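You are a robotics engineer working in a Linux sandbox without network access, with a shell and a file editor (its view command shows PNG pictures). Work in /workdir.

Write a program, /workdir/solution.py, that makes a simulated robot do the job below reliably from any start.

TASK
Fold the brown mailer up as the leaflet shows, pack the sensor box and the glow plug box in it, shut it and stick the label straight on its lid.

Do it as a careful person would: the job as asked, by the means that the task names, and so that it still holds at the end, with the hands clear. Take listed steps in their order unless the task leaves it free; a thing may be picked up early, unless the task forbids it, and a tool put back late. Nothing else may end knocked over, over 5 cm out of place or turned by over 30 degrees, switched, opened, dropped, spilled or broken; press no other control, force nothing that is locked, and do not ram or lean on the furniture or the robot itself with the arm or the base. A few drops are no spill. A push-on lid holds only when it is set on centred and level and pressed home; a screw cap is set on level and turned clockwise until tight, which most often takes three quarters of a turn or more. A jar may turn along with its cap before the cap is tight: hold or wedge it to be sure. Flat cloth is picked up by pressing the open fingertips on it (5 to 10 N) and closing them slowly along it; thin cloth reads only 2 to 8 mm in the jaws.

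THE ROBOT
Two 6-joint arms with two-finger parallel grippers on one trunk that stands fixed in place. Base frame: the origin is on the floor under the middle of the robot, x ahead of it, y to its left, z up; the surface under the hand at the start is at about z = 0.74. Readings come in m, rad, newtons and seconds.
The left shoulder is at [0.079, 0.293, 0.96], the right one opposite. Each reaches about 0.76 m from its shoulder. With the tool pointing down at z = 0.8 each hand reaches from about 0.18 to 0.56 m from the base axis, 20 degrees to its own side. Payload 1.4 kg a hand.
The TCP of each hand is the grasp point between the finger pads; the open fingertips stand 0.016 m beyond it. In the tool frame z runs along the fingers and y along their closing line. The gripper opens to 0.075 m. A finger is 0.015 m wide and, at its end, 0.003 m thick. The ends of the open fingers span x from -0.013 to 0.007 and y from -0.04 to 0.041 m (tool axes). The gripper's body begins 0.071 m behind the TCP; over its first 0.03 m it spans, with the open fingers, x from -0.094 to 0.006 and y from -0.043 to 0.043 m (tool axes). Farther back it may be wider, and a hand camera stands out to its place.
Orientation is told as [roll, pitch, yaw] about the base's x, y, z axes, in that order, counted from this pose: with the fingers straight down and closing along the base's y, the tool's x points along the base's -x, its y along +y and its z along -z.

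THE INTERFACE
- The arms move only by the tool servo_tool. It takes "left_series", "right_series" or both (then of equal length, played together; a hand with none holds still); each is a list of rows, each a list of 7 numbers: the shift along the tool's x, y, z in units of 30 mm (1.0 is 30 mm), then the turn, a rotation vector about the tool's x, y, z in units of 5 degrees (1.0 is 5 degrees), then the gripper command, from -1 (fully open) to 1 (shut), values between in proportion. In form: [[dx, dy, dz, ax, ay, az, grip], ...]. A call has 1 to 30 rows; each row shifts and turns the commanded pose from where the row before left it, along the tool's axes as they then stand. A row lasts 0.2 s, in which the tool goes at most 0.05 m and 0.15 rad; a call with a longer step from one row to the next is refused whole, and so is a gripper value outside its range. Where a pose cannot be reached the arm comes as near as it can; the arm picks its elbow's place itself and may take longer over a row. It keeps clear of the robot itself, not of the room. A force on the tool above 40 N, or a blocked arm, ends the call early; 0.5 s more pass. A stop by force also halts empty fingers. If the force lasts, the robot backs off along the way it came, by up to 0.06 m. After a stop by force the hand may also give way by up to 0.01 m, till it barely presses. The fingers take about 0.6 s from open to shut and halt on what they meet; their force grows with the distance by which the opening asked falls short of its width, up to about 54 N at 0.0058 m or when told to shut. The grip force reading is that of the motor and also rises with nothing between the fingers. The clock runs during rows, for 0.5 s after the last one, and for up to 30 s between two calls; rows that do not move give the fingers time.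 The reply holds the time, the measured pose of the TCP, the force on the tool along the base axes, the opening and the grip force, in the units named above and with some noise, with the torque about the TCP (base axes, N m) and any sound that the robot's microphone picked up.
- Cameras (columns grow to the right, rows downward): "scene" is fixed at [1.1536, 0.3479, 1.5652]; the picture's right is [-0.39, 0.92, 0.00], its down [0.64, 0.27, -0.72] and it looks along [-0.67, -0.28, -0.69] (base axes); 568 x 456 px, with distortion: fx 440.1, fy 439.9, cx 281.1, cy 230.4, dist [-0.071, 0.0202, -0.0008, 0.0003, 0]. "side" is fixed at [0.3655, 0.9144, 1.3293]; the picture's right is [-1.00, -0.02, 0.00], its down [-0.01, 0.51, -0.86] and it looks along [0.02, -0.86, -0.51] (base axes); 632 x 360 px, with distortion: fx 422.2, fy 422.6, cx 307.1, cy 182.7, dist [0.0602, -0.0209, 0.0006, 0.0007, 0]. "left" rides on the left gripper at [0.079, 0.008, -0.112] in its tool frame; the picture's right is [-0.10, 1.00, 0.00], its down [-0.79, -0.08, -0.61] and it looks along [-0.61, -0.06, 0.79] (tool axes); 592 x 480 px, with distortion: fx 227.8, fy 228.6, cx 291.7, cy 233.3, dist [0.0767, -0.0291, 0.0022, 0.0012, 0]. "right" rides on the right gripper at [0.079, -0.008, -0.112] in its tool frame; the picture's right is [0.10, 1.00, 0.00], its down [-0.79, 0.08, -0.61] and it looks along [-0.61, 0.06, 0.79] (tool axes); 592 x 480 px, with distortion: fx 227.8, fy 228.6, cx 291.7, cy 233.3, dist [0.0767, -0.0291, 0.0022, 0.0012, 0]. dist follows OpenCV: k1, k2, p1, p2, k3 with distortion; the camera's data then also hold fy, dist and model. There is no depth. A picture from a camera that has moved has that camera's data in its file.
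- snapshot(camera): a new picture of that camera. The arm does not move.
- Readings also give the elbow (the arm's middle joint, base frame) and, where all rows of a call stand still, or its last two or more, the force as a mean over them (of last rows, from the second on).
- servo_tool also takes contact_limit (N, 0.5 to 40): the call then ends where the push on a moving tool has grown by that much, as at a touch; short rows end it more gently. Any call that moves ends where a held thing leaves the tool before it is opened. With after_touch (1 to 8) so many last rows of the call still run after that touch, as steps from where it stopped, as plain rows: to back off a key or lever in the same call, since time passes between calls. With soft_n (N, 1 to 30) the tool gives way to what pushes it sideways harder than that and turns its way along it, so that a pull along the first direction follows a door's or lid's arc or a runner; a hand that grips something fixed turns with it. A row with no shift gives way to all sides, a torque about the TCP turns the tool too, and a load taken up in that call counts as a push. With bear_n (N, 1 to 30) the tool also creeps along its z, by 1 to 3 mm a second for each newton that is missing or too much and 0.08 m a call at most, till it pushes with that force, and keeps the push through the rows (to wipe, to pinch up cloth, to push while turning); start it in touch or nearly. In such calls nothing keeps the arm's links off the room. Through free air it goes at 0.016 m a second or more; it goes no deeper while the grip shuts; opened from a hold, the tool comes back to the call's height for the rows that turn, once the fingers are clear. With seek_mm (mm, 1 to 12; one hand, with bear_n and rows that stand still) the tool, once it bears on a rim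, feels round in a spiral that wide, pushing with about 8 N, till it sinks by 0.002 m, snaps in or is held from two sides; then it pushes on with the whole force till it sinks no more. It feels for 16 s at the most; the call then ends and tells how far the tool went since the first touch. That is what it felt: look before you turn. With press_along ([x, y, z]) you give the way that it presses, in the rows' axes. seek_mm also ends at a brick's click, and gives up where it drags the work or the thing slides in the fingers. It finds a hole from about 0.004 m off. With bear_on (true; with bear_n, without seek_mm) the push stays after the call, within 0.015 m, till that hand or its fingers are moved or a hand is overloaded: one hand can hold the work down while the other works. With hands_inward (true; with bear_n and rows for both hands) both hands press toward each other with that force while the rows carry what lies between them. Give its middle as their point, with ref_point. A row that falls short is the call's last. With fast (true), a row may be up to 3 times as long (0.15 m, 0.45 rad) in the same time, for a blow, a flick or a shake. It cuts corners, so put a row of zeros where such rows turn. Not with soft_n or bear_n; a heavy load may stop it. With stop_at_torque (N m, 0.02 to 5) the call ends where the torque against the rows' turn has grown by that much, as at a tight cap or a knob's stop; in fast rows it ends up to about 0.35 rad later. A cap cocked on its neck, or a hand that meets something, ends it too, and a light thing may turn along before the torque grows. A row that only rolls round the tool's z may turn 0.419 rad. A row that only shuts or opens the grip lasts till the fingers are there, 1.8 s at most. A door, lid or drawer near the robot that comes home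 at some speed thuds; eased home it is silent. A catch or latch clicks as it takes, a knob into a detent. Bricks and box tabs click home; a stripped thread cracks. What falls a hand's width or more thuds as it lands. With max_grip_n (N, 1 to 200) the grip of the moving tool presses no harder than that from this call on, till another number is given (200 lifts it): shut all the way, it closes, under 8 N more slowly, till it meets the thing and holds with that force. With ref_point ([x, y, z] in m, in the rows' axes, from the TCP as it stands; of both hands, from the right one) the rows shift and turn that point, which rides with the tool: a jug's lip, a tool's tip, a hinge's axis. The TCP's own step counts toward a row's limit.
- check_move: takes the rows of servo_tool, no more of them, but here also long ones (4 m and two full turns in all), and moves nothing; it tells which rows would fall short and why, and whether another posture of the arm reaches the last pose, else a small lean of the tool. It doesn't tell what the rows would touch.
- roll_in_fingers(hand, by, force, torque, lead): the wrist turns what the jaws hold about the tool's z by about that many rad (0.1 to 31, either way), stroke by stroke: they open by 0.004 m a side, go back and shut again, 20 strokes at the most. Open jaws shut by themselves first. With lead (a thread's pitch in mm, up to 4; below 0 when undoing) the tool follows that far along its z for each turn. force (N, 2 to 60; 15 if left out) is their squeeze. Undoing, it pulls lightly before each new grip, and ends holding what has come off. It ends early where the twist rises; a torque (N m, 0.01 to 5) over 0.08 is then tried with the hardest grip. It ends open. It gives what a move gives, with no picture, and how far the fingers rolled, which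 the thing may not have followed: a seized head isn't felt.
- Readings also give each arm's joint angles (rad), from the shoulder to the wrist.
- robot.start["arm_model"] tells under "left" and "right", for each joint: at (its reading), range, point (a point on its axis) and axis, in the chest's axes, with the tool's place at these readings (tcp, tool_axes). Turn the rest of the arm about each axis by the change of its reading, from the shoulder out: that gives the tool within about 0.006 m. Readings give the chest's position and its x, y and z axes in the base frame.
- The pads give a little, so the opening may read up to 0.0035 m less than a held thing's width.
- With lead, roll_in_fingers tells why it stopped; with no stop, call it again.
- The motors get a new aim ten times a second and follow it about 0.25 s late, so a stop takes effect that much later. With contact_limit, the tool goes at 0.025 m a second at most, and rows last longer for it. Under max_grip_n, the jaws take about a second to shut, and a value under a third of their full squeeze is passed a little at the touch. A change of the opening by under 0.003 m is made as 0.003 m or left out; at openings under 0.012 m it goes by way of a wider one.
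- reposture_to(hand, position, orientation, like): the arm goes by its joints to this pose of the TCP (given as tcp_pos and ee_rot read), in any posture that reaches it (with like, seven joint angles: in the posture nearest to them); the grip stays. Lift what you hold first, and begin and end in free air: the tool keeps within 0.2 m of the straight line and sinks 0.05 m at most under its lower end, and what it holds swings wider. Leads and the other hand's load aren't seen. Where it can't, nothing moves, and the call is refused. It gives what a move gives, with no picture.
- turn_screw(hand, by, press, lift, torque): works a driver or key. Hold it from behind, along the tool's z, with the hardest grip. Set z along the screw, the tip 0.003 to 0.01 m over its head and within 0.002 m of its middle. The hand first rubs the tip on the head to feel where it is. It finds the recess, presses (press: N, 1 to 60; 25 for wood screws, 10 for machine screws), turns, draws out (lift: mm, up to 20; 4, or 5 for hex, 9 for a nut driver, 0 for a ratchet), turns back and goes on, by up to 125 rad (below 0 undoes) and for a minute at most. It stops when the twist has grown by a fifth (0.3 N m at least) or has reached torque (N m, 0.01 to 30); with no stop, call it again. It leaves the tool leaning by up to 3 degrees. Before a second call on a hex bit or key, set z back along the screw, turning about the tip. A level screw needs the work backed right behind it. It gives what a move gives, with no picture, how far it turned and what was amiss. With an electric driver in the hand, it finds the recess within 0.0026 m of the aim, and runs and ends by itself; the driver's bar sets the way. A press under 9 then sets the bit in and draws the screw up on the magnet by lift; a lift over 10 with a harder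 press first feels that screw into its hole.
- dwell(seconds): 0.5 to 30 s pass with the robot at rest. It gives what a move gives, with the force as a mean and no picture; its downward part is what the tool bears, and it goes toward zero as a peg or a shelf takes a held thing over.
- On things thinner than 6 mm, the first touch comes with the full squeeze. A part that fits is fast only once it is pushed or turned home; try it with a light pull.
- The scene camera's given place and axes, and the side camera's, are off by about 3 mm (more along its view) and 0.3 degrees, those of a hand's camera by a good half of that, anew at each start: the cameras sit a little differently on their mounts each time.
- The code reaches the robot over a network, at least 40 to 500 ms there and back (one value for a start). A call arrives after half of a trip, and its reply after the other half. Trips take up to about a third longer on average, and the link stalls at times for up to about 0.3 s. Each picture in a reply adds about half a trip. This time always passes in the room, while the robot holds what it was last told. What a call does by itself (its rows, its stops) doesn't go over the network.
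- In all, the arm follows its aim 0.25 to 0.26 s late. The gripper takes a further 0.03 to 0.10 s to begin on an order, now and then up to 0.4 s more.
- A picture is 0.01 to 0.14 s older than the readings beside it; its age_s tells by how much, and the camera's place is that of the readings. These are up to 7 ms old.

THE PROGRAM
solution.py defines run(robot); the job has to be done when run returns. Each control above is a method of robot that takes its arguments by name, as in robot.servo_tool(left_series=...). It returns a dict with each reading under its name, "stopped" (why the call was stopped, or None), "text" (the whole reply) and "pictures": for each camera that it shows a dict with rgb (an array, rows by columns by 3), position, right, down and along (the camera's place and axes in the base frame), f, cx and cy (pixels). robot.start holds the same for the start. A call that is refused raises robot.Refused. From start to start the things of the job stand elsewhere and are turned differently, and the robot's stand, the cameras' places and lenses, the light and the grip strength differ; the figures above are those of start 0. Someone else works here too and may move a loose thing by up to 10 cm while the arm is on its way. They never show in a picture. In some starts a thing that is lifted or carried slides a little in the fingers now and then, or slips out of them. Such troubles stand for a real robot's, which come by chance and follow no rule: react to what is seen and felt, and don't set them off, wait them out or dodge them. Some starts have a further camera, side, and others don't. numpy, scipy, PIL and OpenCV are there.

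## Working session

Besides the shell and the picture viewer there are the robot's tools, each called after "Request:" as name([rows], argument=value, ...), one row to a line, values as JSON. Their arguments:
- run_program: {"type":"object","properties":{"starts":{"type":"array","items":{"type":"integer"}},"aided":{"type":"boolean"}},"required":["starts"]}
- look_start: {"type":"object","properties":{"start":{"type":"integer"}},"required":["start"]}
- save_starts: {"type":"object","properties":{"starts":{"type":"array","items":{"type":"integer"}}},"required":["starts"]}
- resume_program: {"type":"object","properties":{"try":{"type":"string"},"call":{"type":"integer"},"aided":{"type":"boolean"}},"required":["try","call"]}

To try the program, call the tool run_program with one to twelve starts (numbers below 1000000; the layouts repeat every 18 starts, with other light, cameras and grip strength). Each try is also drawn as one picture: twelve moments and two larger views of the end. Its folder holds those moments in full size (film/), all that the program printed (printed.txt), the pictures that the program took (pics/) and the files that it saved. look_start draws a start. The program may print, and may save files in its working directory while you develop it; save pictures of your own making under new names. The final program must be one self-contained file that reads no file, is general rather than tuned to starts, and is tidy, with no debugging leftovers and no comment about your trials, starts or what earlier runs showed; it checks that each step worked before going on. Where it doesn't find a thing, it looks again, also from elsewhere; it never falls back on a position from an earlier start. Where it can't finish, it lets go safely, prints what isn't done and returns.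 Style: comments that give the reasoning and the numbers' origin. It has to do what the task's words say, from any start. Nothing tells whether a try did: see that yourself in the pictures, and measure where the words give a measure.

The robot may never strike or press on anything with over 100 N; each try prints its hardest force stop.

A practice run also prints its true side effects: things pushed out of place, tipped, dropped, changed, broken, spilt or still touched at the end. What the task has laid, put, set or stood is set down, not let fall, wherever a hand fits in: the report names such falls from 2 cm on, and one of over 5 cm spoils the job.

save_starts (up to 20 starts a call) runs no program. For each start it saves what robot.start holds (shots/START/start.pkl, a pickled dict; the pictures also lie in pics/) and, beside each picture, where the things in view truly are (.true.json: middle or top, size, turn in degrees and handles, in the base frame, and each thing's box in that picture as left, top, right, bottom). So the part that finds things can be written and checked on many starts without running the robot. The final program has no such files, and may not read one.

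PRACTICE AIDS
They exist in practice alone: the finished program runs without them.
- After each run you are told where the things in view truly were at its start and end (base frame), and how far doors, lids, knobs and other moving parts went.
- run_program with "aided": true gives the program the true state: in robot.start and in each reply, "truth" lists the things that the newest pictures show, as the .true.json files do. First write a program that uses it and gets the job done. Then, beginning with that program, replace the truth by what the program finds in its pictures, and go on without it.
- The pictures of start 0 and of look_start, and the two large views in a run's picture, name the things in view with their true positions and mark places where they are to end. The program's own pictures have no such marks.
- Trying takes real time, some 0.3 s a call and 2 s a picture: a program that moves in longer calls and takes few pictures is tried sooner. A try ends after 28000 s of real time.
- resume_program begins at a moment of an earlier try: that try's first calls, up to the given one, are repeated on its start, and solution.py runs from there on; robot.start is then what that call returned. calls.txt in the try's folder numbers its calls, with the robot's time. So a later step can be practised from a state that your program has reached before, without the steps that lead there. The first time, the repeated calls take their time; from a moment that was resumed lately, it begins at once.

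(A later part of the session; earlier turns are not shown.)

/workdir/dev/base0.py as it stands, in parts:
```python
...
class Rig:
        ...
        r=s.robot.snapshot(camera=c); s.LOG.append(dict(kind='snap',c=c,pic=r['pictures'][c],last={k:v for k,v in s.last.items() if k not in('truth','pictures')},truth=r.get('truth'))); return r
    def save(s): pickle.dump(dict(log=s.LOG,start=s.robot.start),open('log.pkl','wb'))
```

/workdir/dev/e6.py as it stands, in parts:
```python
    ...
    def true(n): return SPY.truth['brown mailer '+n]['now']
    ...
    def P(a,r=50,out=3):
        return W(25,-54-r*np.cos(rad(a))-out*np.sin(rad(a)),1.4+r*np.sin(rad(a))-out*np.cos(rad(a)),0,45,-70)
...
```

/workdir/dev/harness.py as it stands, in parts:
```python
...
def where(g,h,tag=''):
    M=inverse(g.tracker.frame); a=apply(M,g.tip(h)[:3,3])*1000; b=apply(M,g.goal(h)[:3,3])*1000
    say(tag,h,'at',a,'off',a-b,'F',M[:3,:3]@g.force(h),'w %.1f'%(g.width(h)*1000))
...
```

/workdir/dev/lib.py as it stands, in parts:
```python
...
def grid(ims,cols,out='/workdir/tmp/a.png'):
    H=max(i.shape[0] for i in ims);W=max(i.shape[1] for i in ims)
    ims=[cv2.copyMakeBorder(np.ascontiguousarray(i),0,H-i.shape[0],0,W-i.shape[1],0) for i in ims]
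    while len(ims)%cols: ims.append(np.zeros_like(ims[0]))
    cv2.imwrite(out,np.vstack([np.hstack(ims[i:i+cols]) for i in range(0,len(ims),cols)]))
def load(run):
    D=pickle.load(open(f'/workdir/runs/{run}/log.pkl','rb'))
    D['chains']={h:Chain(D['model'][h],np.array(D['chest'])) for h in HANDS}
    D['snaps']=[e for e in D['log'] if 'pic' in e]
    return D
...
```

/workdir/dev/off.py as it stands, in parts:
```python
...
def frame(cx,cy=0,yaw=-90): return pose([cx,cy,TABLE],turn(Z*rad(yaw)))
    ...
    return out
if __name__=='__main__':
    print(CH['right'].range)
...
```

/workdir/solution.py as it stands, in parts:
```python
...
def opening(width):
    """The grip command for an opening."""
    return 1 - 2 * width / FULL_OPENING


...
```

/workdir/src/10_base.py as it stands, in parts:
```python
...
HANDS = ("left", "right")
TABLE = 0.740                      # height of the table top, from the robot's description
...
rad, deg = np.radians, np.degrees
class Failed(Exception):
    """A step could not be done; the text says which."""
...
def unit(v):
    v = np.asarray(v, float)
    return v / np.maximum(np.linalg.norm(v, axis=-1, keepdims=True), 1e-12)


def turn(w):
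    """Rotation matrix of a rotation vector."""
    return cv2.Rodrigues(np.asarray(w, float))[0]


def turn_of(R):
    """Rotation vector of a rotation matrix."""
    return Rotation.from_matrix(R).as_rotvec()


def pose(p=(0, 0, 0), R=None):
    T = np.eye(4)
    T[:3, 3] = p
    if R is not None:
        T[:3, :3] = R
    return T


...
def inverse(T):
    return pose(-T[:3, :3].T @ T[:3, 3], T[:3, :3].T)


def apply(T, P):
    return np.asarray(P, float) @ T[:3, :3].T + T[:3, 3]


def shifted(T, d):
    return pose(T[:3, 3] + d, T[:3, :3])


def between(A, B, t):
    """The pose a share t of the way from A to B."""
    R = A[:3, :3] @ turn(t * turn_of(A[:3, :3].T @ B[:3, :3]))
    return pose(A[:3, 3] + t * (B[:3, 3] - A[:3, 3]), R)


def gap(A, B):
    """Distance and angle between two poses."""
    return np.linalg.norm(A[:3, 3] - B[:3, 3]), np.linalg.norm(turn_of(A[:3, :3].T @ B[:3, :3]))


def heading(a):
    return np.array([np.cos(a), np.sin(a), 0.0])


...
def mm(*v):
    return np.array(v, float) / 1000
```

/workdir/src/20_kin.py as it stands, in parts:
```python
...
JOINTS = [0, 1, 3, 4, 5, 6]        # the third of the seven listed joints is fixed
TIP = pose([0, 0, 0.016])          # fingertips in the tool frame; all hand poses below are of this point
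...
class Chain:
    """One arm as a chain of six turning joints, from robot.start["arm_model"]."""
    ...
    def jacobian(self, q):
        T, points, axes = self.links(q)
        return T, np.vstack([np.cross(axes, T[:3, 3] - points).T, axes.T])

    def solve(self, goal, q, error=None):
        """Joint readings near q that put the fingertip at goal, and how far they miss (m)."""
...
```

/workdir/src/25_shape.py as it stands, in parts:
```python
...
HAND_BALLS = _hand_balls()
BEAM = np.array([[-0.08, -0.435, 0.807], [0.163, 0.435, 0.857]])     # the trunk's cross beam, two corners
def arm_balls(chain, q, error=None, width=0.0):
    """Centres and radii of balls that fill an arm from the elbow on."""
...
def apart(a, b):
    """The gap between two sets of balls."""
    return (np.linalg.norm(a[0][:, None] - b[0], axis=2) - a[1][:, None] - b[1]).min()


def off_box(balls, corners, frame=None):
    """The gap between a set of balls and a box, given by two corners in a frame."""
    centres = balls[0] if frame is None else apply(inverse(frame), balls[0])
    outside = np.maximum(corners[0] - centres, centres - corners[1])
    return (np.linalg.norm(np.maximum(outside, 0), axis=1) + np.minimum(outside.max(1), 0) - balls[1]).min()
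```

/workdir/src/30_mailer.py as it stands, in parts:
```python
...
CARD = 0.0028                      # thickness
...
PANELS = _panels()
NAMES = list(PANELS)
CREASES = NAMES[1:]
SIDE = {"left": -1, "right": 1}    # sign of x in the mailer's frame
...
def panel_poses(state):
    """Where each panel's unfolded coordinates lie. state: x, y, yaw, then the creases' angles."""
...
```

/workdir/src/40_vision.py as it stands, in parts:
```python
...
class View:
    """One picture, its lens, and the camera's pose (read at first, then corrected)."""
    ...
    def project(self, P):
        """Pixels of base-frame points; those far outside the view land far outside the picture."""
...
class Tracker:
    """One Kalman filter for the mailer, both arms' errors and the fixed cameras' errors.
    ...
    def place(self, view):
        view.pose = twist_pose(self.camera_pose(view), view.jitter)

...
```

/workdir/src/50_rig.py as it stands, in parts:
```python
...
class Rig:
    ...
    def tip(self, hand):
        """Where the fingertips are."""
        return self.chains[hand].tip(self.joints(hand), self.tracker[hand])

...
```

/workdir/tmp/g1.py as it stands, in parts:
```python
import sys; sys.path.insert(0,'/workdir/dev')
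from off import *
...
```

View /workdir/tmp/a.png

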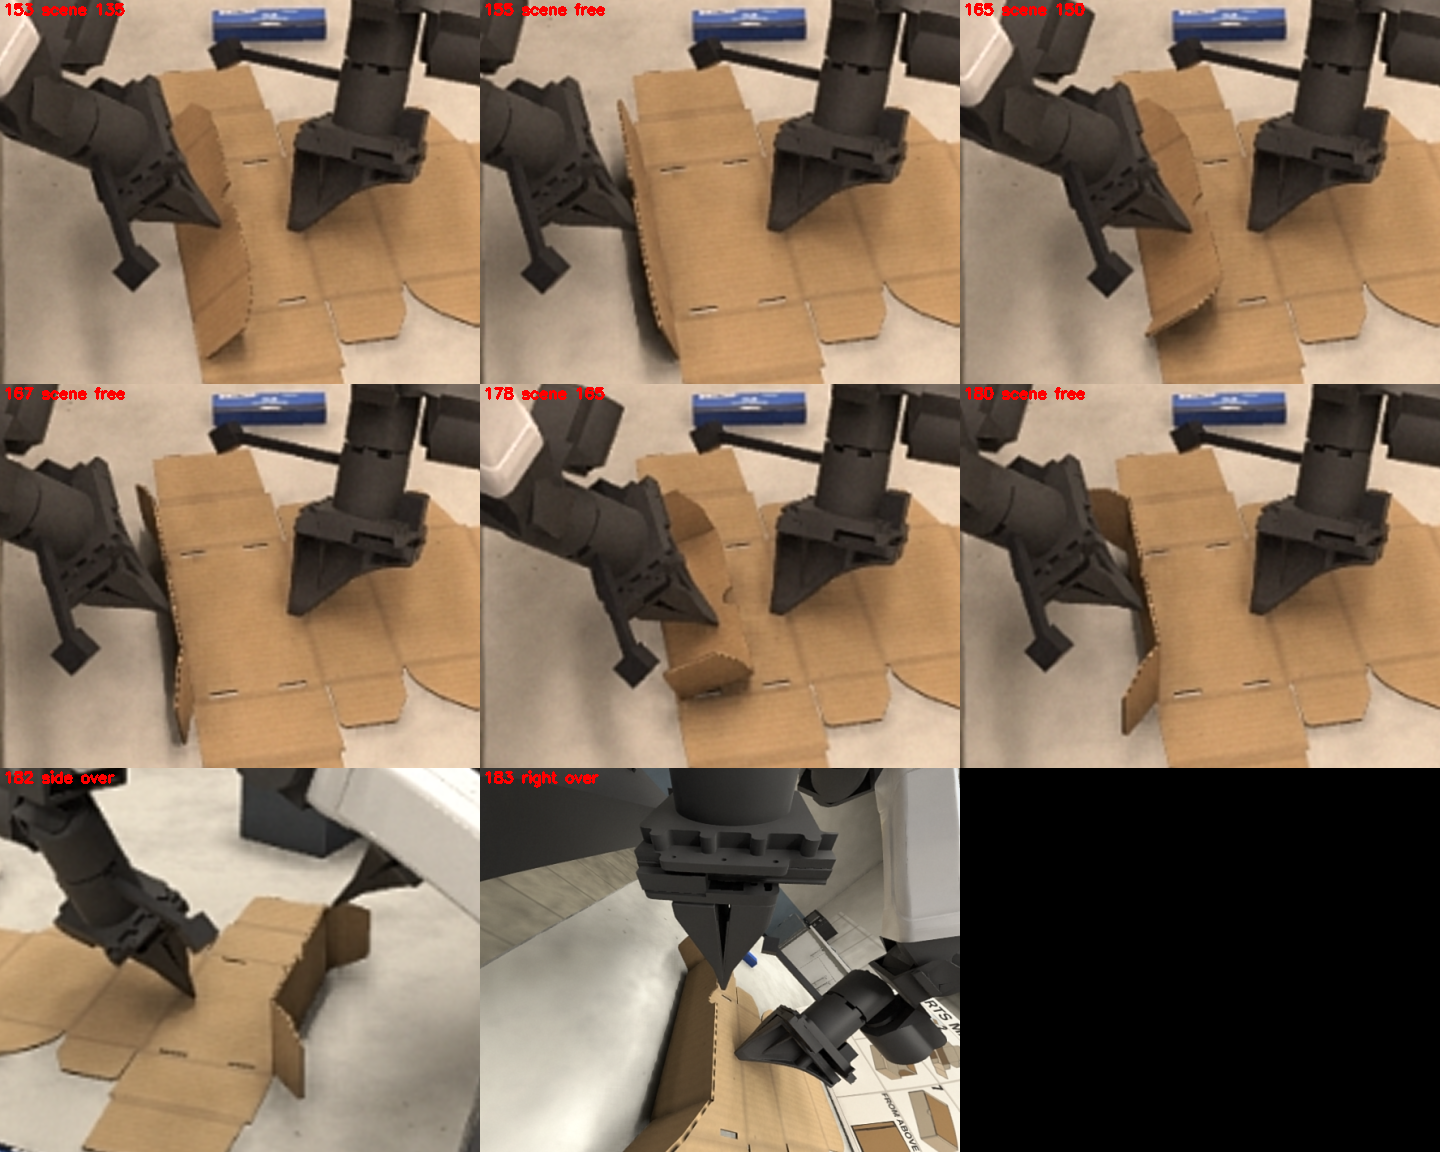

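```bash
cd /workdir && python3 - <<'E'
s=open('dev/bench.py').read()
s=s.replace("import os; os.environ.setdefault('MUJOCO_GL','osmesa')\n","import os; os.environ['MUJOCO_GL']='disable'; os.environ['OPENBLAS_NUM_THREADS']='1'\nfrom scipy.spatial import ConvexHull\n")
a=s.index("    def shot(s"); b=s.index("    def save(s)")
s=s[:a]+'''    def shot(s,label='',az=0,el=30,span=0.44,size=(360,270)):
        m,d=s.m,s.d
        if s.ren is None:
            s.ren=[]; sph=unit(np.array([(np.cos(a)*np.cos(e),np.sin(a)*np.cos(e),np.sin(e)) for a in rad(np.arange(0,360,45)) for e in rad([-60,0,60])]))
            for g in range(m.ngeom):
                t,z=m.geom_type[g],m.geom_size[g]
                if t==7: i=m.geom_dataid[g]; V=m.mesh_vert[m.mesh_vertadr[i]:][:m.mesh_vertnum[i]].astype(float)
                elif t==6 and m.geom(g).name!='beam': V=np.array([(a,b,c) for a in(-1,1) for b in(-1,1) for c in(-1,1)])*z
                elif t==3 and m.body(m.geom_bodyid[g]).name[-1] not in '12': V=np.vstack([sph*z[0]+Z*z[1],sph*z[0]-Z*z[1]])
                else: continue
                H=ConvexHull(V); s.ren.append((g,V,H.simplices,H.equations[:,:3]))
        x=s.state(); a=x[2]+rad(90+az); f=np.r_[np.cos(rad(el))*heading(a)[:2],-np.sin(rad(el))]; r=heading(a-np.pi/2); R=np.array([r,np.cross(f,r),f]); w,h=size
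        im=np.full((h,w,3),225,np.uint8); zb=np.full((h,w),9.0); c=np.array([x[0],x[1],0.815])
        for g,V,F,N in s.ren:
            G=d.geom_xmat[g].reshape(3,3); P=(V@G.T+d.geom_xpos[g]-c)@R.T; uv=P[:,:2]*w/span+[w/2,h/2]; n=N@G.T@R.T; col=m.geom_rgba[g][2::-1]*255; bn=m.body(m.geom_bodyid[g]).name
            if 'ear' in bn or 'wing' in bn or bn=='tuck' or 'inner' in bn: col=col*[0.8,0.85,1.1]
            for t,nn in zip(F,n):
                if nn[2]>-1e-3: continue
                p=uv[t]; lo=np.maximum(np.floor(p.min(0)).astype(int),0); hi=np.minimum(np.ceil(p.max(0)).astype(int)+1,size)
                if (hi<=lo).any(): continue
                k=np.zeros((hi[1]-lo[1],hi[0]-lo[0]),np.uint8); cv2.fillConvexPoly(k,((p-lo)*8).astype(np.int32),1,shift=3)
                z=np.clip(P[t[0],2]-(nn[0]*(np.arange(lo[0],hi[0])[None]-p[0,0])+nn[1]*(np.arange(lo[1],hi[1])[:,None]-p[0,1]))*span/w/nn[2],P[t,2].min(),P[t,2].max())
                Zb=zb[lo[1]:hi[1],lo[0]:hi[0]]; ok=(k>0)&(z<Zb); Zb[ok]=z[ok]; im[lo[1]:hi[1],lo[0]:hi[0]][ok]=np.clip(col*(0.7+0.5*nn@unit([0.4,-0.7,-0.6])),0,255)
        im[np.abs(cv2.Laplacian(np.minimum(zb,1),cv2.CV_64F))>0.012]//=2; cv2.putText(im,label,(3,14),0,0.5,(0,0,255),1); s.film.append(im)
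'''+s[b:]
open('dev/bench.py','w').write(s)
E
python3 dev/bench.py 2>&1 | tail -12
```

```text
105 (386,5,-88) up -0 tilt 0 front=103 [ 0.31  6.53 -0.89] {('table', 'floor'): np.float64(8.044979809067245), ('table', 'back'): np.float64(7.224498438996466), ('table', 'left_back_ear'): np.float64(1.3702498564109566), ('table', 'right_back_ear'): np.float64(1.7504928117120675), ('table', 'left_outer'): np.float64(2.268034122898048), ('table', 'right_outer'): np.float64(2.8159981241682743), ('floor', 'lefta'): np.float64(5.069362536093251), ('floor', 'leftb'): np.float64(16.87798750762843), ('front', 'righta'): np.float64(6.82612847872034)}
(386,5,-88) up -0 tilt 0 front=60
135 (386,5,-88) up -0 tilt 0 front=133 [-1.6   8.38 -3.39] {('table', 'floor'): np.float64(9.527267815575808), ('table', 'back'): np.float64(7.60545989431751), ('table', 'left_back_ear'): np.float64(1.5131493238749176), ('table', 'right_back_ear'): np.float64(1.826301143492813), ('table', 'left_outer'): np.float64(2.6189288501178596), ('table', 'right_outer'): np.float64(3.3612076813166474), ('floor', 'lefta'): np.float64(5.146960055401635), ('floor', 'leftb'): np.float64(16.964147476615203), ('front', 'righta'): np.float64(5.690029000894525), ('front', 'rightb'): np.float64(3.8604223698107565)}
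(386,5,-88) up -0 tilt 0 front=75
150 (387,5,-88) up -0 tilt 0 front=147 [-2.45 10.88 -7.14] {('table', 'floor'): np.float64(12.115800894885819), ('table', 'back'): np.float64(8.200484838770038), ('table', 'left_back_ear'): np.float64(1.5701638877836401), ('table', 'right_back_ear'): np.float64(2.065484746143), ('table', 'left_outer'): np.float64(3.209716012282378), ('table', 'right_outer'): np.float64(4.382851658271017), ('floor', 'left_front_ear'): np.float64(16.79140063004612), ('floor', 'right_front_ear'): np.float64(16.791383482434505), ('floor', 'lefta'): np.float64(5.2257724163802175), ('floor', 'leftb'): np.float64(17.047120688037587), ('front', 'righta'): np.float64(5.469971281588284), ('front', 'rightb'): np.float64(8.858468847518687), ('left_outer', 'left_front_ear'): np.float64(2.4147099151085265), ('right_outer', 'right_front_ear'): np.float64(2.414993082332262)}
(387,5,-88) up -0 tilt 0 front=84
36.6000000000054 10.661502361297607
```

View /workdir/tmp/a.png

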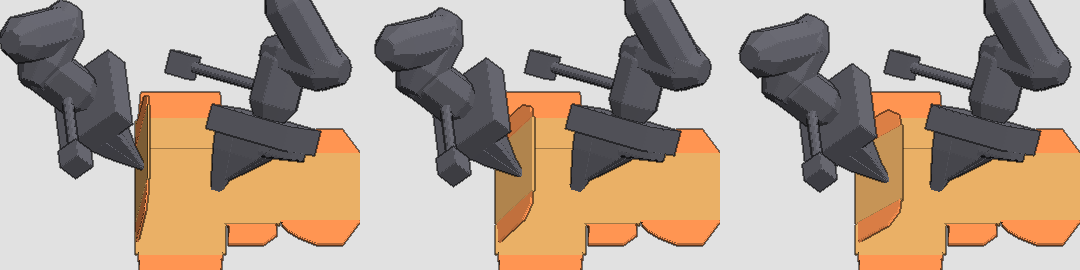

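```bash
cd /workdir && sed -i 's/timestep="0.001"/timestep="0.002"/; s/mujoco.mj_step(m,d,10)/mujoco.mj_step(m,d,5)/; s/<geom solref="0.003 1"/<geom solref="0.004 1"/' dev/bench.py && cat > dev/search.py <<'E'
import sys; sys.path.insert(0,'/workdir/dev')
from lib import *
RANGE=np.array([[-2.58,3.02],[-1.54,2.06],[0.03,3.05],[-1.54,1.54],[0.03,3.11],[-2.06,2.06]])
def fik(h,p,R):
    """vectorised closed-form IK -> q (N,6), margin, J4 point, elbow, hub"""
    s=SIDE[h]; F=np.array([1,s,1.]); p=p*F; x=R[...,0]*F; z=R[...,2]*F
    hub=p-0.044*x-0.1823*z; d=hub-[0.0601,-0.3,0.9598]; q1=np.arctan2(d[...,1],d[...,0]); er=np.stack([np.cos(q1),np.sin(q1),0*q1],-1); et=np.cross(Z,er)
    q5=np.arccos(np.clip((z*et).sum(-1),-1,1)); pt=np.arctan2(-z[...,2],(z*er).sum(-1)); pt=np.where(pt<-1.5,pt+2*np.pi,pt)
    r=np.hypot(d[...,0],d[...,1])-0.02-0.074*np.cos(pt); u=d[...,2]+0.074*np.sin(pt); L=np.hypot(r,u); a,b=0.264,0.2522
    c=(a*a+L*L-b*b)/(2*a*L); q2=np.arctan2(r,u)-np.arccos(np.clip(c,-1,1)); pf=np.arctan2(-(u-a*np.cos(q2)),r-a*np.sin(q2))+rad(13.76)
    x0=-(er*np.sin(pt)[...,None]+Z*np.cos(pt)[...,None]); q6=np.arctan2((np.cross(x0,x)*z).sum(-1),(x0*x).sum(-1))
    q=np.stack([q1,q2,pf-q2+np.pi/2,pt-pf,q5,q6],-1); m=np.minimum(q-RANGE[:,0],RANGE[:,1]-q).min(-1); m=np.minimum(m,(a+b-L)*10)
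    o=np.array([0.0601,-0.3,0.9598]); j4=o+er*(r+0.02)[...,None]+Z*u[...,None]; el=o+er*(0.02+a*np.sin(q2))[...,None]+Z*(a*np.cos(q2))[...,None]
    up=-x0
    return q,m,j4*F,el*F,hub*F,up*F
def Rs(cam,lean,to):
    cam,lean,to=[np.ravel(v) for v in np.broadcast_arrays(cam,lean,to)]; x=np.stack([np.cos(rad(cam)),np.sin(rad(cam)),0*cam],-1); R=np.stack([x,np.cross(-Z,x),np.broadcast_to(-Z,x.shape)],-1)
    return Rotation.from_rotvec(rad(lean)[:,None]*np.stack([-np.sin(rad(to)),np.cos(rad(to)),0*to],-1)).as_matrix()@R
def mkstate(cx,cy,yaw,**ang):
    x=np.r_[cx,cy,rad(yaw),np.zeros(len(CREASES))]
    for n,a in ang.items():
        n=n.replace('_',' ')
        for k,c in enumerate(CREASES):
            if c==n or c.endswith(' '+n): x[3+k]=rad(a)
    return x
def off_panel(C,name,T):
    p=apply(inverse(T),C); o=PANELS[name][3]; a=o; e=np.roll(o,-1,0)-o; w=p[...,None,:2]-a
    t=np.clip((w*e).sum(-1)/(e*e).sum(-1),0,1); d=np.linalg.norm(w-t[...,None]*e,axis=-1).min(-1); cr=e[:,0]*w[...,1]-e[:,1]*w[...,0]
    if name=='front': ins=(np.abs(p[...,0])<0.09)&(p[...,1]<-0.054)&(p[...,1]>-0.1203)
    else: ins=(cr>=-2e-5).all(-1)|(cr<=2e-5).all(-1)
    return np.hypot(np.where(ins,0,d),np.maximum(np.abs(p[...,2]-CARD/2)-CARD/2,0))
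def balls(h,p,R,width=0):
    hb=HAND_BALLS
    if width: hb=np.vstack([hb[:9]+[0,width/2,0,0],hb[:9]-[0,width/2,0,0],hb[9:]])
    q,m,j4,el,hub,up=fik(h,p,R); C=np.einsum('nij,bj->nbi',R,hb[:,:3])+p[:,None]
    arm=np.stack([el+(j4-el)*t for t in (0.3,0.5,0.7,0.85,1)]+[hub,hub+up*0.03,hub+up*0.055,(hub+j4)/2],1)
    return np.concatenate([C,arm],1),np.r_[hb[:,3],[0.033]*9],q,m
def rate(h,state,p,R,width=0,skip=2,names=NAMES,other=None):
    """p,R in base frame -> joint margin, clearance (mm) from panels / table / beam"""
    C,r,q,m=balls(h,p,R,width); ok=m>0; cl=np.full((len(p),4),-99.); keep=np.ones(len(r),bool); keep[:skip]=False
    if width: keep[9:9+skip]=False
    Ck,rk=C[ok][:,keep],r[keep]; poses=panel_poses(state)
    if ok.any():
        cl[ok,0]=np.min([(off_panel(Ck,n,poses[n])-rk).min(1) for n in names],0)*1000; cl[ok,1]=(Ck[...,2]-rk-TABLE).min(1)*1000
        cl[ok,2]=(np.linalg.norm(np.maximum(np.maximum(BEAM[0]-Ck,Ck-BEAM[1]),0),axis=-1)-rk).min(1)*1000
        cl[ok,3]=999 if other is None else np.min([(np.linalg.norm(Ck-c,axis=-1)-rk-rr).min(1) for c,rr in zip(*other)],0)*1000
    return q,m,cl
G=np.array([(c,l,t) for l in range(0,90,8) for t in (range(-180,180,12) if l else [0]) for c in range(-180,180,15)],float); GR=Rs(*G.T)
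if __name__=='__main__':
    from off import CH
    for h in HANDS:
        q=np.array([0.3,0.5,1.4,1.0,1.2,0.4]); T=CH[h].tip(q); print(fik(h,T[:3,3],T[:3,:3])[0])
    for yaw in (-90,-110,-130):
      for a in (30,50,70,90,110,138):
        st=mkstate(0.36,0.03,yaw,front=75,back=a); P=panel_poses(st); s=f'{yaw} {a}: '
        for x in (20,60,80):
            c=apply(P['back'],mm(x,108,-5)); R=P['floor'][:3,:3]@GR; p=c-R@mm(2,0,-5)
            q,m,cl=rate('right',st,p,R,skip=1,names=['back','lid','tuck','right back ear','right wing','front','right front ear']); sc=np.minimum(np.minimum(cl[:,0],cl[:,1]),(m-0.12)*50); i=sc.argmax()
            s+=f' x{x} n={(sc>-1).sum()} best {sc[i]:.0f} {G[i].astype(int)} |'
        print(s)
E
time python3 dev/search.py
```

```text
[0.3 0.5 1.4 1.  1.2 0.4]
[0.3 0.5 1.4 1.  1.2 0.4]
-90 30:  x20 n=0 best -4 [-150   40 -108] | x60 n=0 best -4 [-150   40 -108] | x80 n=0 best -4 [-150   40 -108] |
-90 50:  x20 n=0 best -4 [ 15  48 -72] | x60 n=0 best -4 [ 15  48 -72] | x80 n=0 best -4 [ 15  48 -72] |
-90 70:  x20 n=0 best -2 [-90  80  12] | x60 n=4 best -1 [-90  56  24] | x80 n=9 best -0 [-120   56   24] |
-90 90:  x20 n=35 best 3 [-60  72  24] | x60 n=73 best 3 [-75  64  24] | x80 n=98 best 3 [-90  40  36] |
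-90 110:  x20 n=250 best 5 [-75  32  36] | x60 n=420 best 6 [-75  40  36] | x80 n=499 best 6 [-75  40  36] |
-90 138:  x20 n=1161 best 8 [-75  24  48] | x60 n=1403 best 8 [-45  32  48] | x80 n=1509 best 8 [-75  24  60] |
-110 30:  x20 n=0 best -4 [-30  40 -72] | x60 n=0 best -4 [-30  40 -72] | x80 n=0 best -4 [-30  40 -72] |
-110 50:  x20 n=0 best -4 [-60  80  36] | x60 n=0 best -4 [-60  80  36] | x80 n=0 best -4 [-60  80  36] |
-110 70:  x20 n=26 best 3 [-60  72  36] | x60 n=49 best 3 [-60  72  36] | x80 n=63 best 3 [-60  72  36] |
-110 90:  x20 n=142 best 6 [-75  56  48] | x60 n=227 best 6 [-75  64  48] | x80 n=269 best 6 [-75  64  48] |
-110 110:  x20 n=438 best 7 [-75  40  60] | x60 n=623 best 7 [-90  48  60] | x80 n=728 best 8 [-75  48  60] |
-110 138:  x20 n=1291 best 8 [-30  40  60] | x60 n=1524 best 8 [-60  32  72] | x80 n=1638 best 8 [-60  32  72] |
-130 30:  x20 n=0 best -4 [-30  40 -72] | x60 n=0 best -4 [-30  40 -72] | x80 n=0 best -4 [-30  40 -72] |
-130 50:  x20 n=2 best 0 [-45  80  48] | x60 n=3 best 0 [-45  80  48] | x80 n=4 best 0 [-45  80  48] |
-130 70:  x20 n=68 best 6 [-45  72  60] | x60 n=118 best 6 [-45  72  60] | x80 n=141 best 6 [-45  72  60] |
-130 90:  x20 n=253 best 8 [-45  72  60] | x60 n=350 best 8 [-45  72  60] | x80 n=401 best 8 [-45  72  60] |
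-130 110:  x20 n=582 best 8 [-60  56  72] | x60 n=767 best 8 [-30  64  72] | x80 n=847 best 8 [-30  64  72] |
-130 138:  x20 n=1410 best 8 [15 48 72] | x60 n=1635 best 8 [15 48 72] | x80 n=1727 best 8 [15 48 72] |
real	0m38.736s
user	0m30.993s
sys	0m2.900s
```

```bash
cd /workdir && cat tmp/truth.py | head -30; cat > tmp/lay.py <<'E'
import sys; sys.path.insert(0,'/workdir/dev')
from lib import *
ims=[]
for s in range(18):
    st=pickle.load(open(f'shots/{s}/start.pkl','rb')); v=View('scene',st['pictures']['scene'],None); c=0.004
    xs=np.arange(0.9,0.05,-c); ys=np.arange(0.65,-0.65,-c); P=np.stack([*np.meshgrid(xs,ys,indexing='ij'),np.full((len(xs),len(ys)),TABLE)],-1); uv=v.project(P).astype('f4')
    im=cv2.remap(v.rgb[:,:,::-1],uv[...,0],uv[...,1],cv2.INTER_LINEAR)
    px=lambda p:(int((0.65-p[1])/c),int((0.9-p[0])/c))
    for x in (0.2,0.4,0.6):
        for y in (-0.4,-0.2,0,0.2,0.4): cv2.circle(im,px((x,y)),1,(0,0,255),-1)
    T={t['name']:t for f in glob.glob(f'shots/{s}/pics/*.true.json') for t in json.load(open(f))['things']}
    l=T['label']; a=rad(l['yaw']); F=pose(l['centre'],turn(Z*a)); cv2.polylines(im,[np.array([px(p) for p in apply(F,mm(-28,-40,0)*np.array([[1,1,1],[-1,1,1],[-1,-1,1],[1,-1,1]]))])],True,(255,0,0))
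    cv2.putText(im,str(s),(3,14),0,0.5,(0,0,255),2); ims.append(im)
grid(ims,4)
E
python3 tmp/lay.py
```

```text
import json, os, numpy as np
def truth(i):
    T={}
    for f in os.listdir(f'shots/{i}/pics'):
        if f.endswith('true.json'):
            for t in json.load(open(f'shots/{i}/pics/'+f))['things']: T[t['name']]=t
    return T
if __name__=='__main__':
    from collections import defaultdict
    D=defaultdict(list)
    for i in range(18):
        T=truth(i); m=T['brown mailer']; a=np.radians(m['yaw']); R=np.array([[np.cos(a),-np.sin(a),0],[np.sin(a),np.cos(a),0],[0,0,1]]); c=np.array(m['centre'])
        for n,t in T.items():
            if 'moves' in t:
                D[n].append(np.r_[R.T@(np.array(t['centre'])-c),R.T@(np.array(t['pivot'])-c),R.T@np.array(t['axis']), R.T@(np.array(t.get('handles',[t['centre']])[0])-c)])
    np.set_printoptions(precision=4,suppress=True,linewidth=200)
    for n,v in sorted(D.items()):
        v=np.array(v); m=v.mean(0); print(f'{n[13:]:20s}',len(v),'c',m[:2]*1000,'piv',m[3:5]*1000,'ax',m[6:8].round(1),'h',m[9:11]*1000, v.std(0)[:5].max().round(4))
```

View /workdir/tmp/a.png

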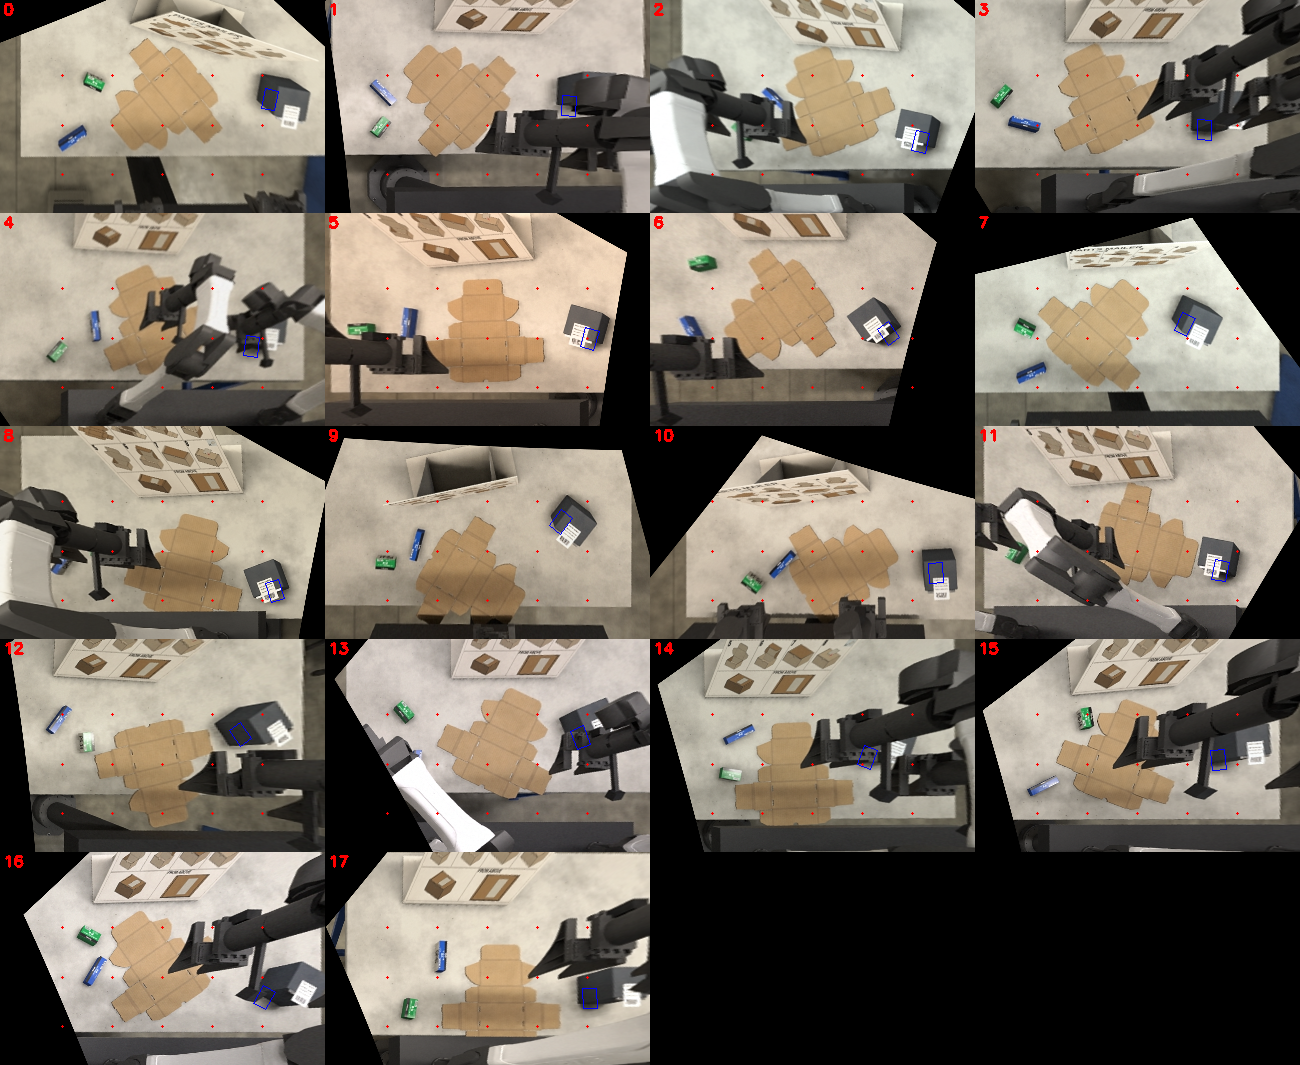

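```bash
cd /workdir && cp src/50_rig.py dev/old_rig.txt && cat > src/50_rig.py <<'E'


# ------------------------------------------------------------------ moving the arms

FULL_OPENING = 0.075
ROWS_PER_CALL, ROW_TIME = 30, 0.2
# Friction keeps each joint this far behind its aim (rad), so the aim is led by as much.
LAG = np.array([0.003, 0.012, 0.010, 0.006, 0.006, 0.006])
# N m per rad between a joint and its aim, from pressing on the table and reading the force.
STIFFNESS = np.array([80.0, 80.0, 80.0, 10.0, 10.0, 10.0])


def tool(point, to_camera, lean=0.0, toward=None):
    """A fingertip pose. Upright, the fingers point down and the camera stands out along to_camera;
    from there the wrist is leant by `lean` degrees toward the level direction `toward`."""
    x = unit([to_camera[0], to_camera[1], 0])
    R = np.array([x, np.cross(-Z, x), -Z]).T
    if lean:
        R = turn(rad(lean) * np.cross(Z, unit(x if toward is None else toward))) @ R
    return pose(point, R)


class Aim:
    """A waypoint: the fingertips' pose, the opening (None keeps it), and the force and torque
    that they are to put on the work there."""

    def __init__(self, at, width=None, force=(0, 0, 0), torque=(0, 0, 0)):
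        self.at, self.width, self.push = at, width, np.r_[force, torque].astype(float)

    def within(self, frame):
        R = frame[:3, :3]
        return Aim(frame @ self.at, self.width, R @ self.push[:3], R @ self.push[3:])

    def moved(self, d):
        return Aim(shifted(self.at, d), self.width)

    def pushing(self, force):
        return Aim(self.at, self.width, force)


class Arm:
    """What is known of one arm's command; the rows of servo_tool are steps from the last one."""

    def __init__(self, chain, joints):
        self.chain, self.width = chain, FULL_OPENING
        self.restart(joints)

    def restart(self, joints):
        self.q = joints.copy()              # where the joints are meant to be
        self.push = np.zeros(6)
        self.lead = np.zeros(6)             # against friction
        self.aim = self.chain.tip(joints)   # the pose that the robot has been given

    @property
    def knot(self):
        return np.r_[self.q, self.push, self.width]

    def wound(self, knot):
        """The joint aims that make the soft joints deliver a knot's force."""
        return knot[:6] + self.chain.jacobian(knot[:6])[1].T @ knot[6:12] / STIFFNESS

    def row(self, knot):
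        """The row that leads to a knot of a path: six joint positions, force, torque and opening."""
        self.lead = np.clip(self.lead + 2 * (knot[:6] - self.q), -LAG, LAG)
        self.q, self.push, self.width = knot[:6], knot[6:12], knot[12]
        aim = self.chain.tip(np.clip(self.wound(knot) + self.lead, *(self.chain.range + [0.004, -0.004]).T))
        step = TIP @ inverse(self.aim) @ aim @ inverse(TIP)
        self.aim = aim
        grip = np.clip(1 - 2 * self.width / FULL_OPENING, -1, 1)
        return [*(step[:3, 3] / 0.03).tolist(), *(deg(turn_of(step[:3, :3])) / 5).tolist(), float(grip)]


class Rig:
    """The robot, moved in true base-frame poses of the fingertips."""

    def __init__(self, robot):
        self.robot, self.reading = robot, robot.start
        chest = np.array(self.reading["chest position"])
        self.chains = {hand: Chain(self.reading["arm_model"][hand], chest) for hand in HANDS}
        self.arms = {hand: Arm(self.chains[hand], self.joints(hand)) for hand in HANDS}
        self.tracker = Tracker(self.chains)
        self.fixed_cameras = [c for c in ("scene", "side") if c in robot.start["pictures"]]

    def joints(self, hand):
        return np.array(self.reading[hand + "_joint angles"])[JOINTS]

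    def width(self, hand):
        return self.reading[hand + "_gripper_width"]

    def force(self, hand):
        return np.array(self.reading[hand + "_contact_force"])

    def tip(self, hand):
        """Where the fingertips are."""
        return self.chains[hand].tip(self.joints(hand), self.tracker[hand])

    def goal(self, hand):
        """Where they were last sent."""
        return self.chains[hand].tip(self.arms[hand].q, self.tracker[hand])

    def behind(self, hand):
        return (self.goal(hand) - self.tip(hand))[:3, 3]

    def view(self, camera, picture=None):
        picture = picture or self.robot.snapshot(camera=camera)["pictures"][camera]
        view = View(camera, picture, {hand: self.joints(hand) for hand in HANDS})
        self.tracker.place(view)
        return view

    def plan(self, hand, aims, speed):
        """Knots, a row apart, along straight lines through the aims."""
        arm, error = self.arms[hand], self.tracker[hand]
        knot, last, path = arm.knot, self.goal(hand), []
        for aim in aims:
            start, end = knot[6:], np.r_[aim.push, knot[12] if aim.width is None else aim.width]
            change = end - start
            distance, angle = gap(last, aim.at)
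            distance = max(distance, np.linalg.norm(change[:3]) / 700)   # the arm gives about 700 N/m
            angle += 0.02 * np.linalg.norm(change[:3])                   # and the wrist up to 0.02 rad/N
            rows = max(distance / (speed * ROW_TIME), angle / min(0.11, speed * ROW_TIME * 8), abs(change[6]) / 0.025)
            rows = max(1, int(np.ceil(rows - 1e-6)))
            for i in range(1, rows + 1):
                q, miss = arm.chain.solve(between(last, aim.at, i / rows), knot[:6], error)
                if miss > 0.003:
                    raise Failed(f"the {hand} hand cannot reach where it has to go")
                knot = np.r_[q, start + change * i / rows]
                path.append(knot)
            last = aim.at
        return path

    def check_room(self, paths):
        for i in range(len(next(iter(paths.values())))):
            knots = {hand: paths[hand][i] if hand in paths else self.arms[hand].knot for hand in HANDS}
            balls = {hand: arm_balls(self.chains[hand], k[:6], self.tracker[hand], k[12]) for hand, k in knots.items()}
            if apart(*balls.values()) < 0.008 or min(off_box(balls[hand], BEAM) for hand in paths) < 0.004:
                raise Failed("the arm would touch the robot")

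    def play(self, paths, **options):
        """Runs joint paths of one or both arms together; the shorter one is stretched."""
        count = max(len(path) for path in paths.values())
        for hand, path in paths.items():
            knots = np.vstack([self.arms[hand].knot, path])
            at = np.linspace(0, len(path), count + 1)[1:]
            paths[hand] = np.array([np.interp(at, np.arange(len(knots)), column) for column in knots.T]).T
        self.check_room(paths)
        for first in range(0, count, ROWS_PER_CALL):
            series = {hand + "_series": [self.arms[hand].row(knot) for knot in path[first:first + ROWS_PER_CALL]]
                      for hand, path in paths.items()}
            self.reading = self.robot.servo_tool(**series, **options)
            short = [hand for hand in paths if any(key.startswith(hand + " hand out of reach") for key in self.reading)]
            if self.reading["stopped"] or short:
                # The robot has dropped the old command and goes on from where the arm stands.
                for hand in paths if self.reading["stopped"] else short:
                    self.arms[hand].restart(self.joints(hand))
                return False
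        return True

    def move(self, hand, aims, speed=0.15, **options):
        return self.move_both({hand: aims}, speed, **options)

    def move_both(self, ways, speed=0.15, **options):
        return self.play({hand: self.plan(hand, aims, speed) for hand, aims in ways.items()}, **options)

    def grip(self, hand, width, **options):
        self.play({hand: [np.r_[self.arms[hand].knot[:12], width]]}, **options)

    def correction(self, hand, axes):
        """The change of force, along the given axes, that would bring the fingertips to their goal."""
        J = self.chains[hand].jacobian(self.arms[hand].q)[1][:3]
        give = axes @ (J / STIFFNESS) @ J.T @ axes.T
        return np.linalg.solve(give, axes @ self.behind(hand)) @ axes

    def drive(self, hand, aims, step=0.014, axes=(X, Y, Z), limit=16.0, tolerance=0.003, tries=3, **options):
        """Follows a path against a load; tells whether the hand got to its end. The arm gives
        3 to 7 mm a newton, so after each short step the force is raised by what it fell behind."""
        arm, axes = self.arms[hand], np.array(axes)
        stops, last, width = [], self.goal(hand), arm.width
        for aim in aims:
            n = max(1, int(np.ceil(np.dot(gap(last, aim.at), [1, 0.05]) / step - 0.3)))
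            new = width if aim.width is None else aim.width
            stops += [Aim(between(last, aim.at, t), width + t * (new - width)) for t in np.arange(1, n + 1) / n]
            last, width = aim.at, new
        for i, stop in enumerate(stops + (stops[-1:] or [Aim(last)]) * tries):
            if i >= len(stops) and np.linalg.norm(axes @ self.behind(hand)) < tolerance:
                return True
            force = arm.push[:3] + 0.9 * self.correction(hand, axes)
            if not self.move(hand, [stop.pushing(force * min(1, limit / (np.linalg.norm(force) + 1e-9)))], 0.1, **options):
                return False
        return np.linalg.norm(axes @ self.behind(hand)) < 2 * tolerance
E
cat >> dev/search.py <<'E'
E
cat > tmp/s1.py <<'E'
import sys; sys.path.insert(0,'/workdir/dev')
from search import *
Gs=np.array([(c,l,t) for l in range(0,70,10) for t in (range(-180,180,20) if l else [0]) for c in range(-180,180,20)],float); R0=Rs(*Gs.T)
def top(sc,k=5,*extra):
    for i in np.argsort(-sc)[:k]: print('   ',Gs[i].astype(int),'%.0f'%sc[i],*[np.round(e[i],2) for e in extra])
PL=[(0.37,0.05,-90),(0.37,0.05,-105),(0.37,0.05,-75)]
print('holder')
sc=np.full(len(Gs),99.); right=sc*0
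for pl in PL:
    st=mkstate(*pl,front=76,back=74); F=panel_poses(st)['floor']; R=F[:3,:3]@R0; p=np.tile(apply(F,mm(0,0,3)),(len(R),1))
    q,m,cl=rate('left',st,p,R,names=[n for n in NAMES if n!='floor']); C,r,_,_=balls('left',p,R); right=((apply(inverse(F),C)[...,0]+r).max(1))*1000
    sc=np.minimum(sc,np.minimum(np.minimum(cl[:,0],cl[:,2]-10),np.minimum((m-0.15)*100,50-right)))
top(sc,8,right,cl[:,0])
hold=Gs[sc.argmax()]
for ear,sg in (('right front ear',-1),('right back ear',1)):
  for phis in ((0,30),(60,90),(120,140),(0,45,90,140)):
    sc=np.full(len(Gs),99.)
    for pl in PL:
      for phi in phis:
        st=mkstate(*pl,front=76,back=74,**{ear:phi}); P=panel_poses(st); F=P['floor']; R=F[:3,:3]@R0; p=apply(P[ear],mm(127,sg*88,-5))-R@mm(2,0,-5)
        C,r,_,_=balls('left',apply(F,mm(0,0,3))[None],F[:3,:3]@Rs(*hold))
        q,m,cl=rate('right',st,p,R,names=[n for n in NAMES if n!=ear and 'left' not in n],other=(C[0][::2],r[::2]))
        e=rate('right',st,p,R,names=[ear])[2][:,0]
        sc=np.minimum(sc,np.min([cl[:,0],cl[:,1],cl[:,2]-10,cl[:,3]-15,(m-0.15)*100,(e+3)*5],0))
    print(ear,phis); top(sc,3)
E
time python3 tmp/s1.py
```

```text
holder
    [-180   40 -180] 16 33.46 20.15
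    [-100   40 -140] 15 6.0 15.22
    [-100   30 -120] 15 34.92 15.72
    [ 160   40 -180] 15 33.15 14.8
    [ -80   30 -120] 14 24.77 14.4
    [ -80   40 -140] 12 3.06 11.96
    [-120   30 -140] 7 43.25 12.15
    [ 160   50 -180] 7 14.46 6.71
right front ear (0, 30)
    [  0  40 -20] 11
    [ 20  30 -40] 9
    [ 20  40 -20] 9
right front ear (60, 90)
    [-20  50   0] 34
    [ 0 50  0] 30
    [ 0 50 20] 27
right front ear (120, 140)
    [-40  60   0] 19
    [-100   30  -20] 19
    [-20  60   0] 19
right front ear (0, 45, 90, 140)
    [ 20  40 -20] 8
    [-20  60   0] 7
    [  0  40 -20] 6
right back ear (0, 30)
    [  0  60 -60] 15
    [-20  60 -60] 15
    [  0  60 -40] 14
right back ear (60, 90)
    [ 20  50 -20] 31
    [  0  50 -20] 29
    [-40  50 -40] 23
right back ear (120, 140)
    [-120   60  -60] 20
    [-100   60  -60] 20
    [-140   50  -60] 18
right back ear (0, 45, 90, 140)
    [-140   50  -60] 14
    [-80  60 -60] 10
    [ 20  60 -20] 7
real	0m22.269s
user	0m19.176s
sys	0m1.776s
```

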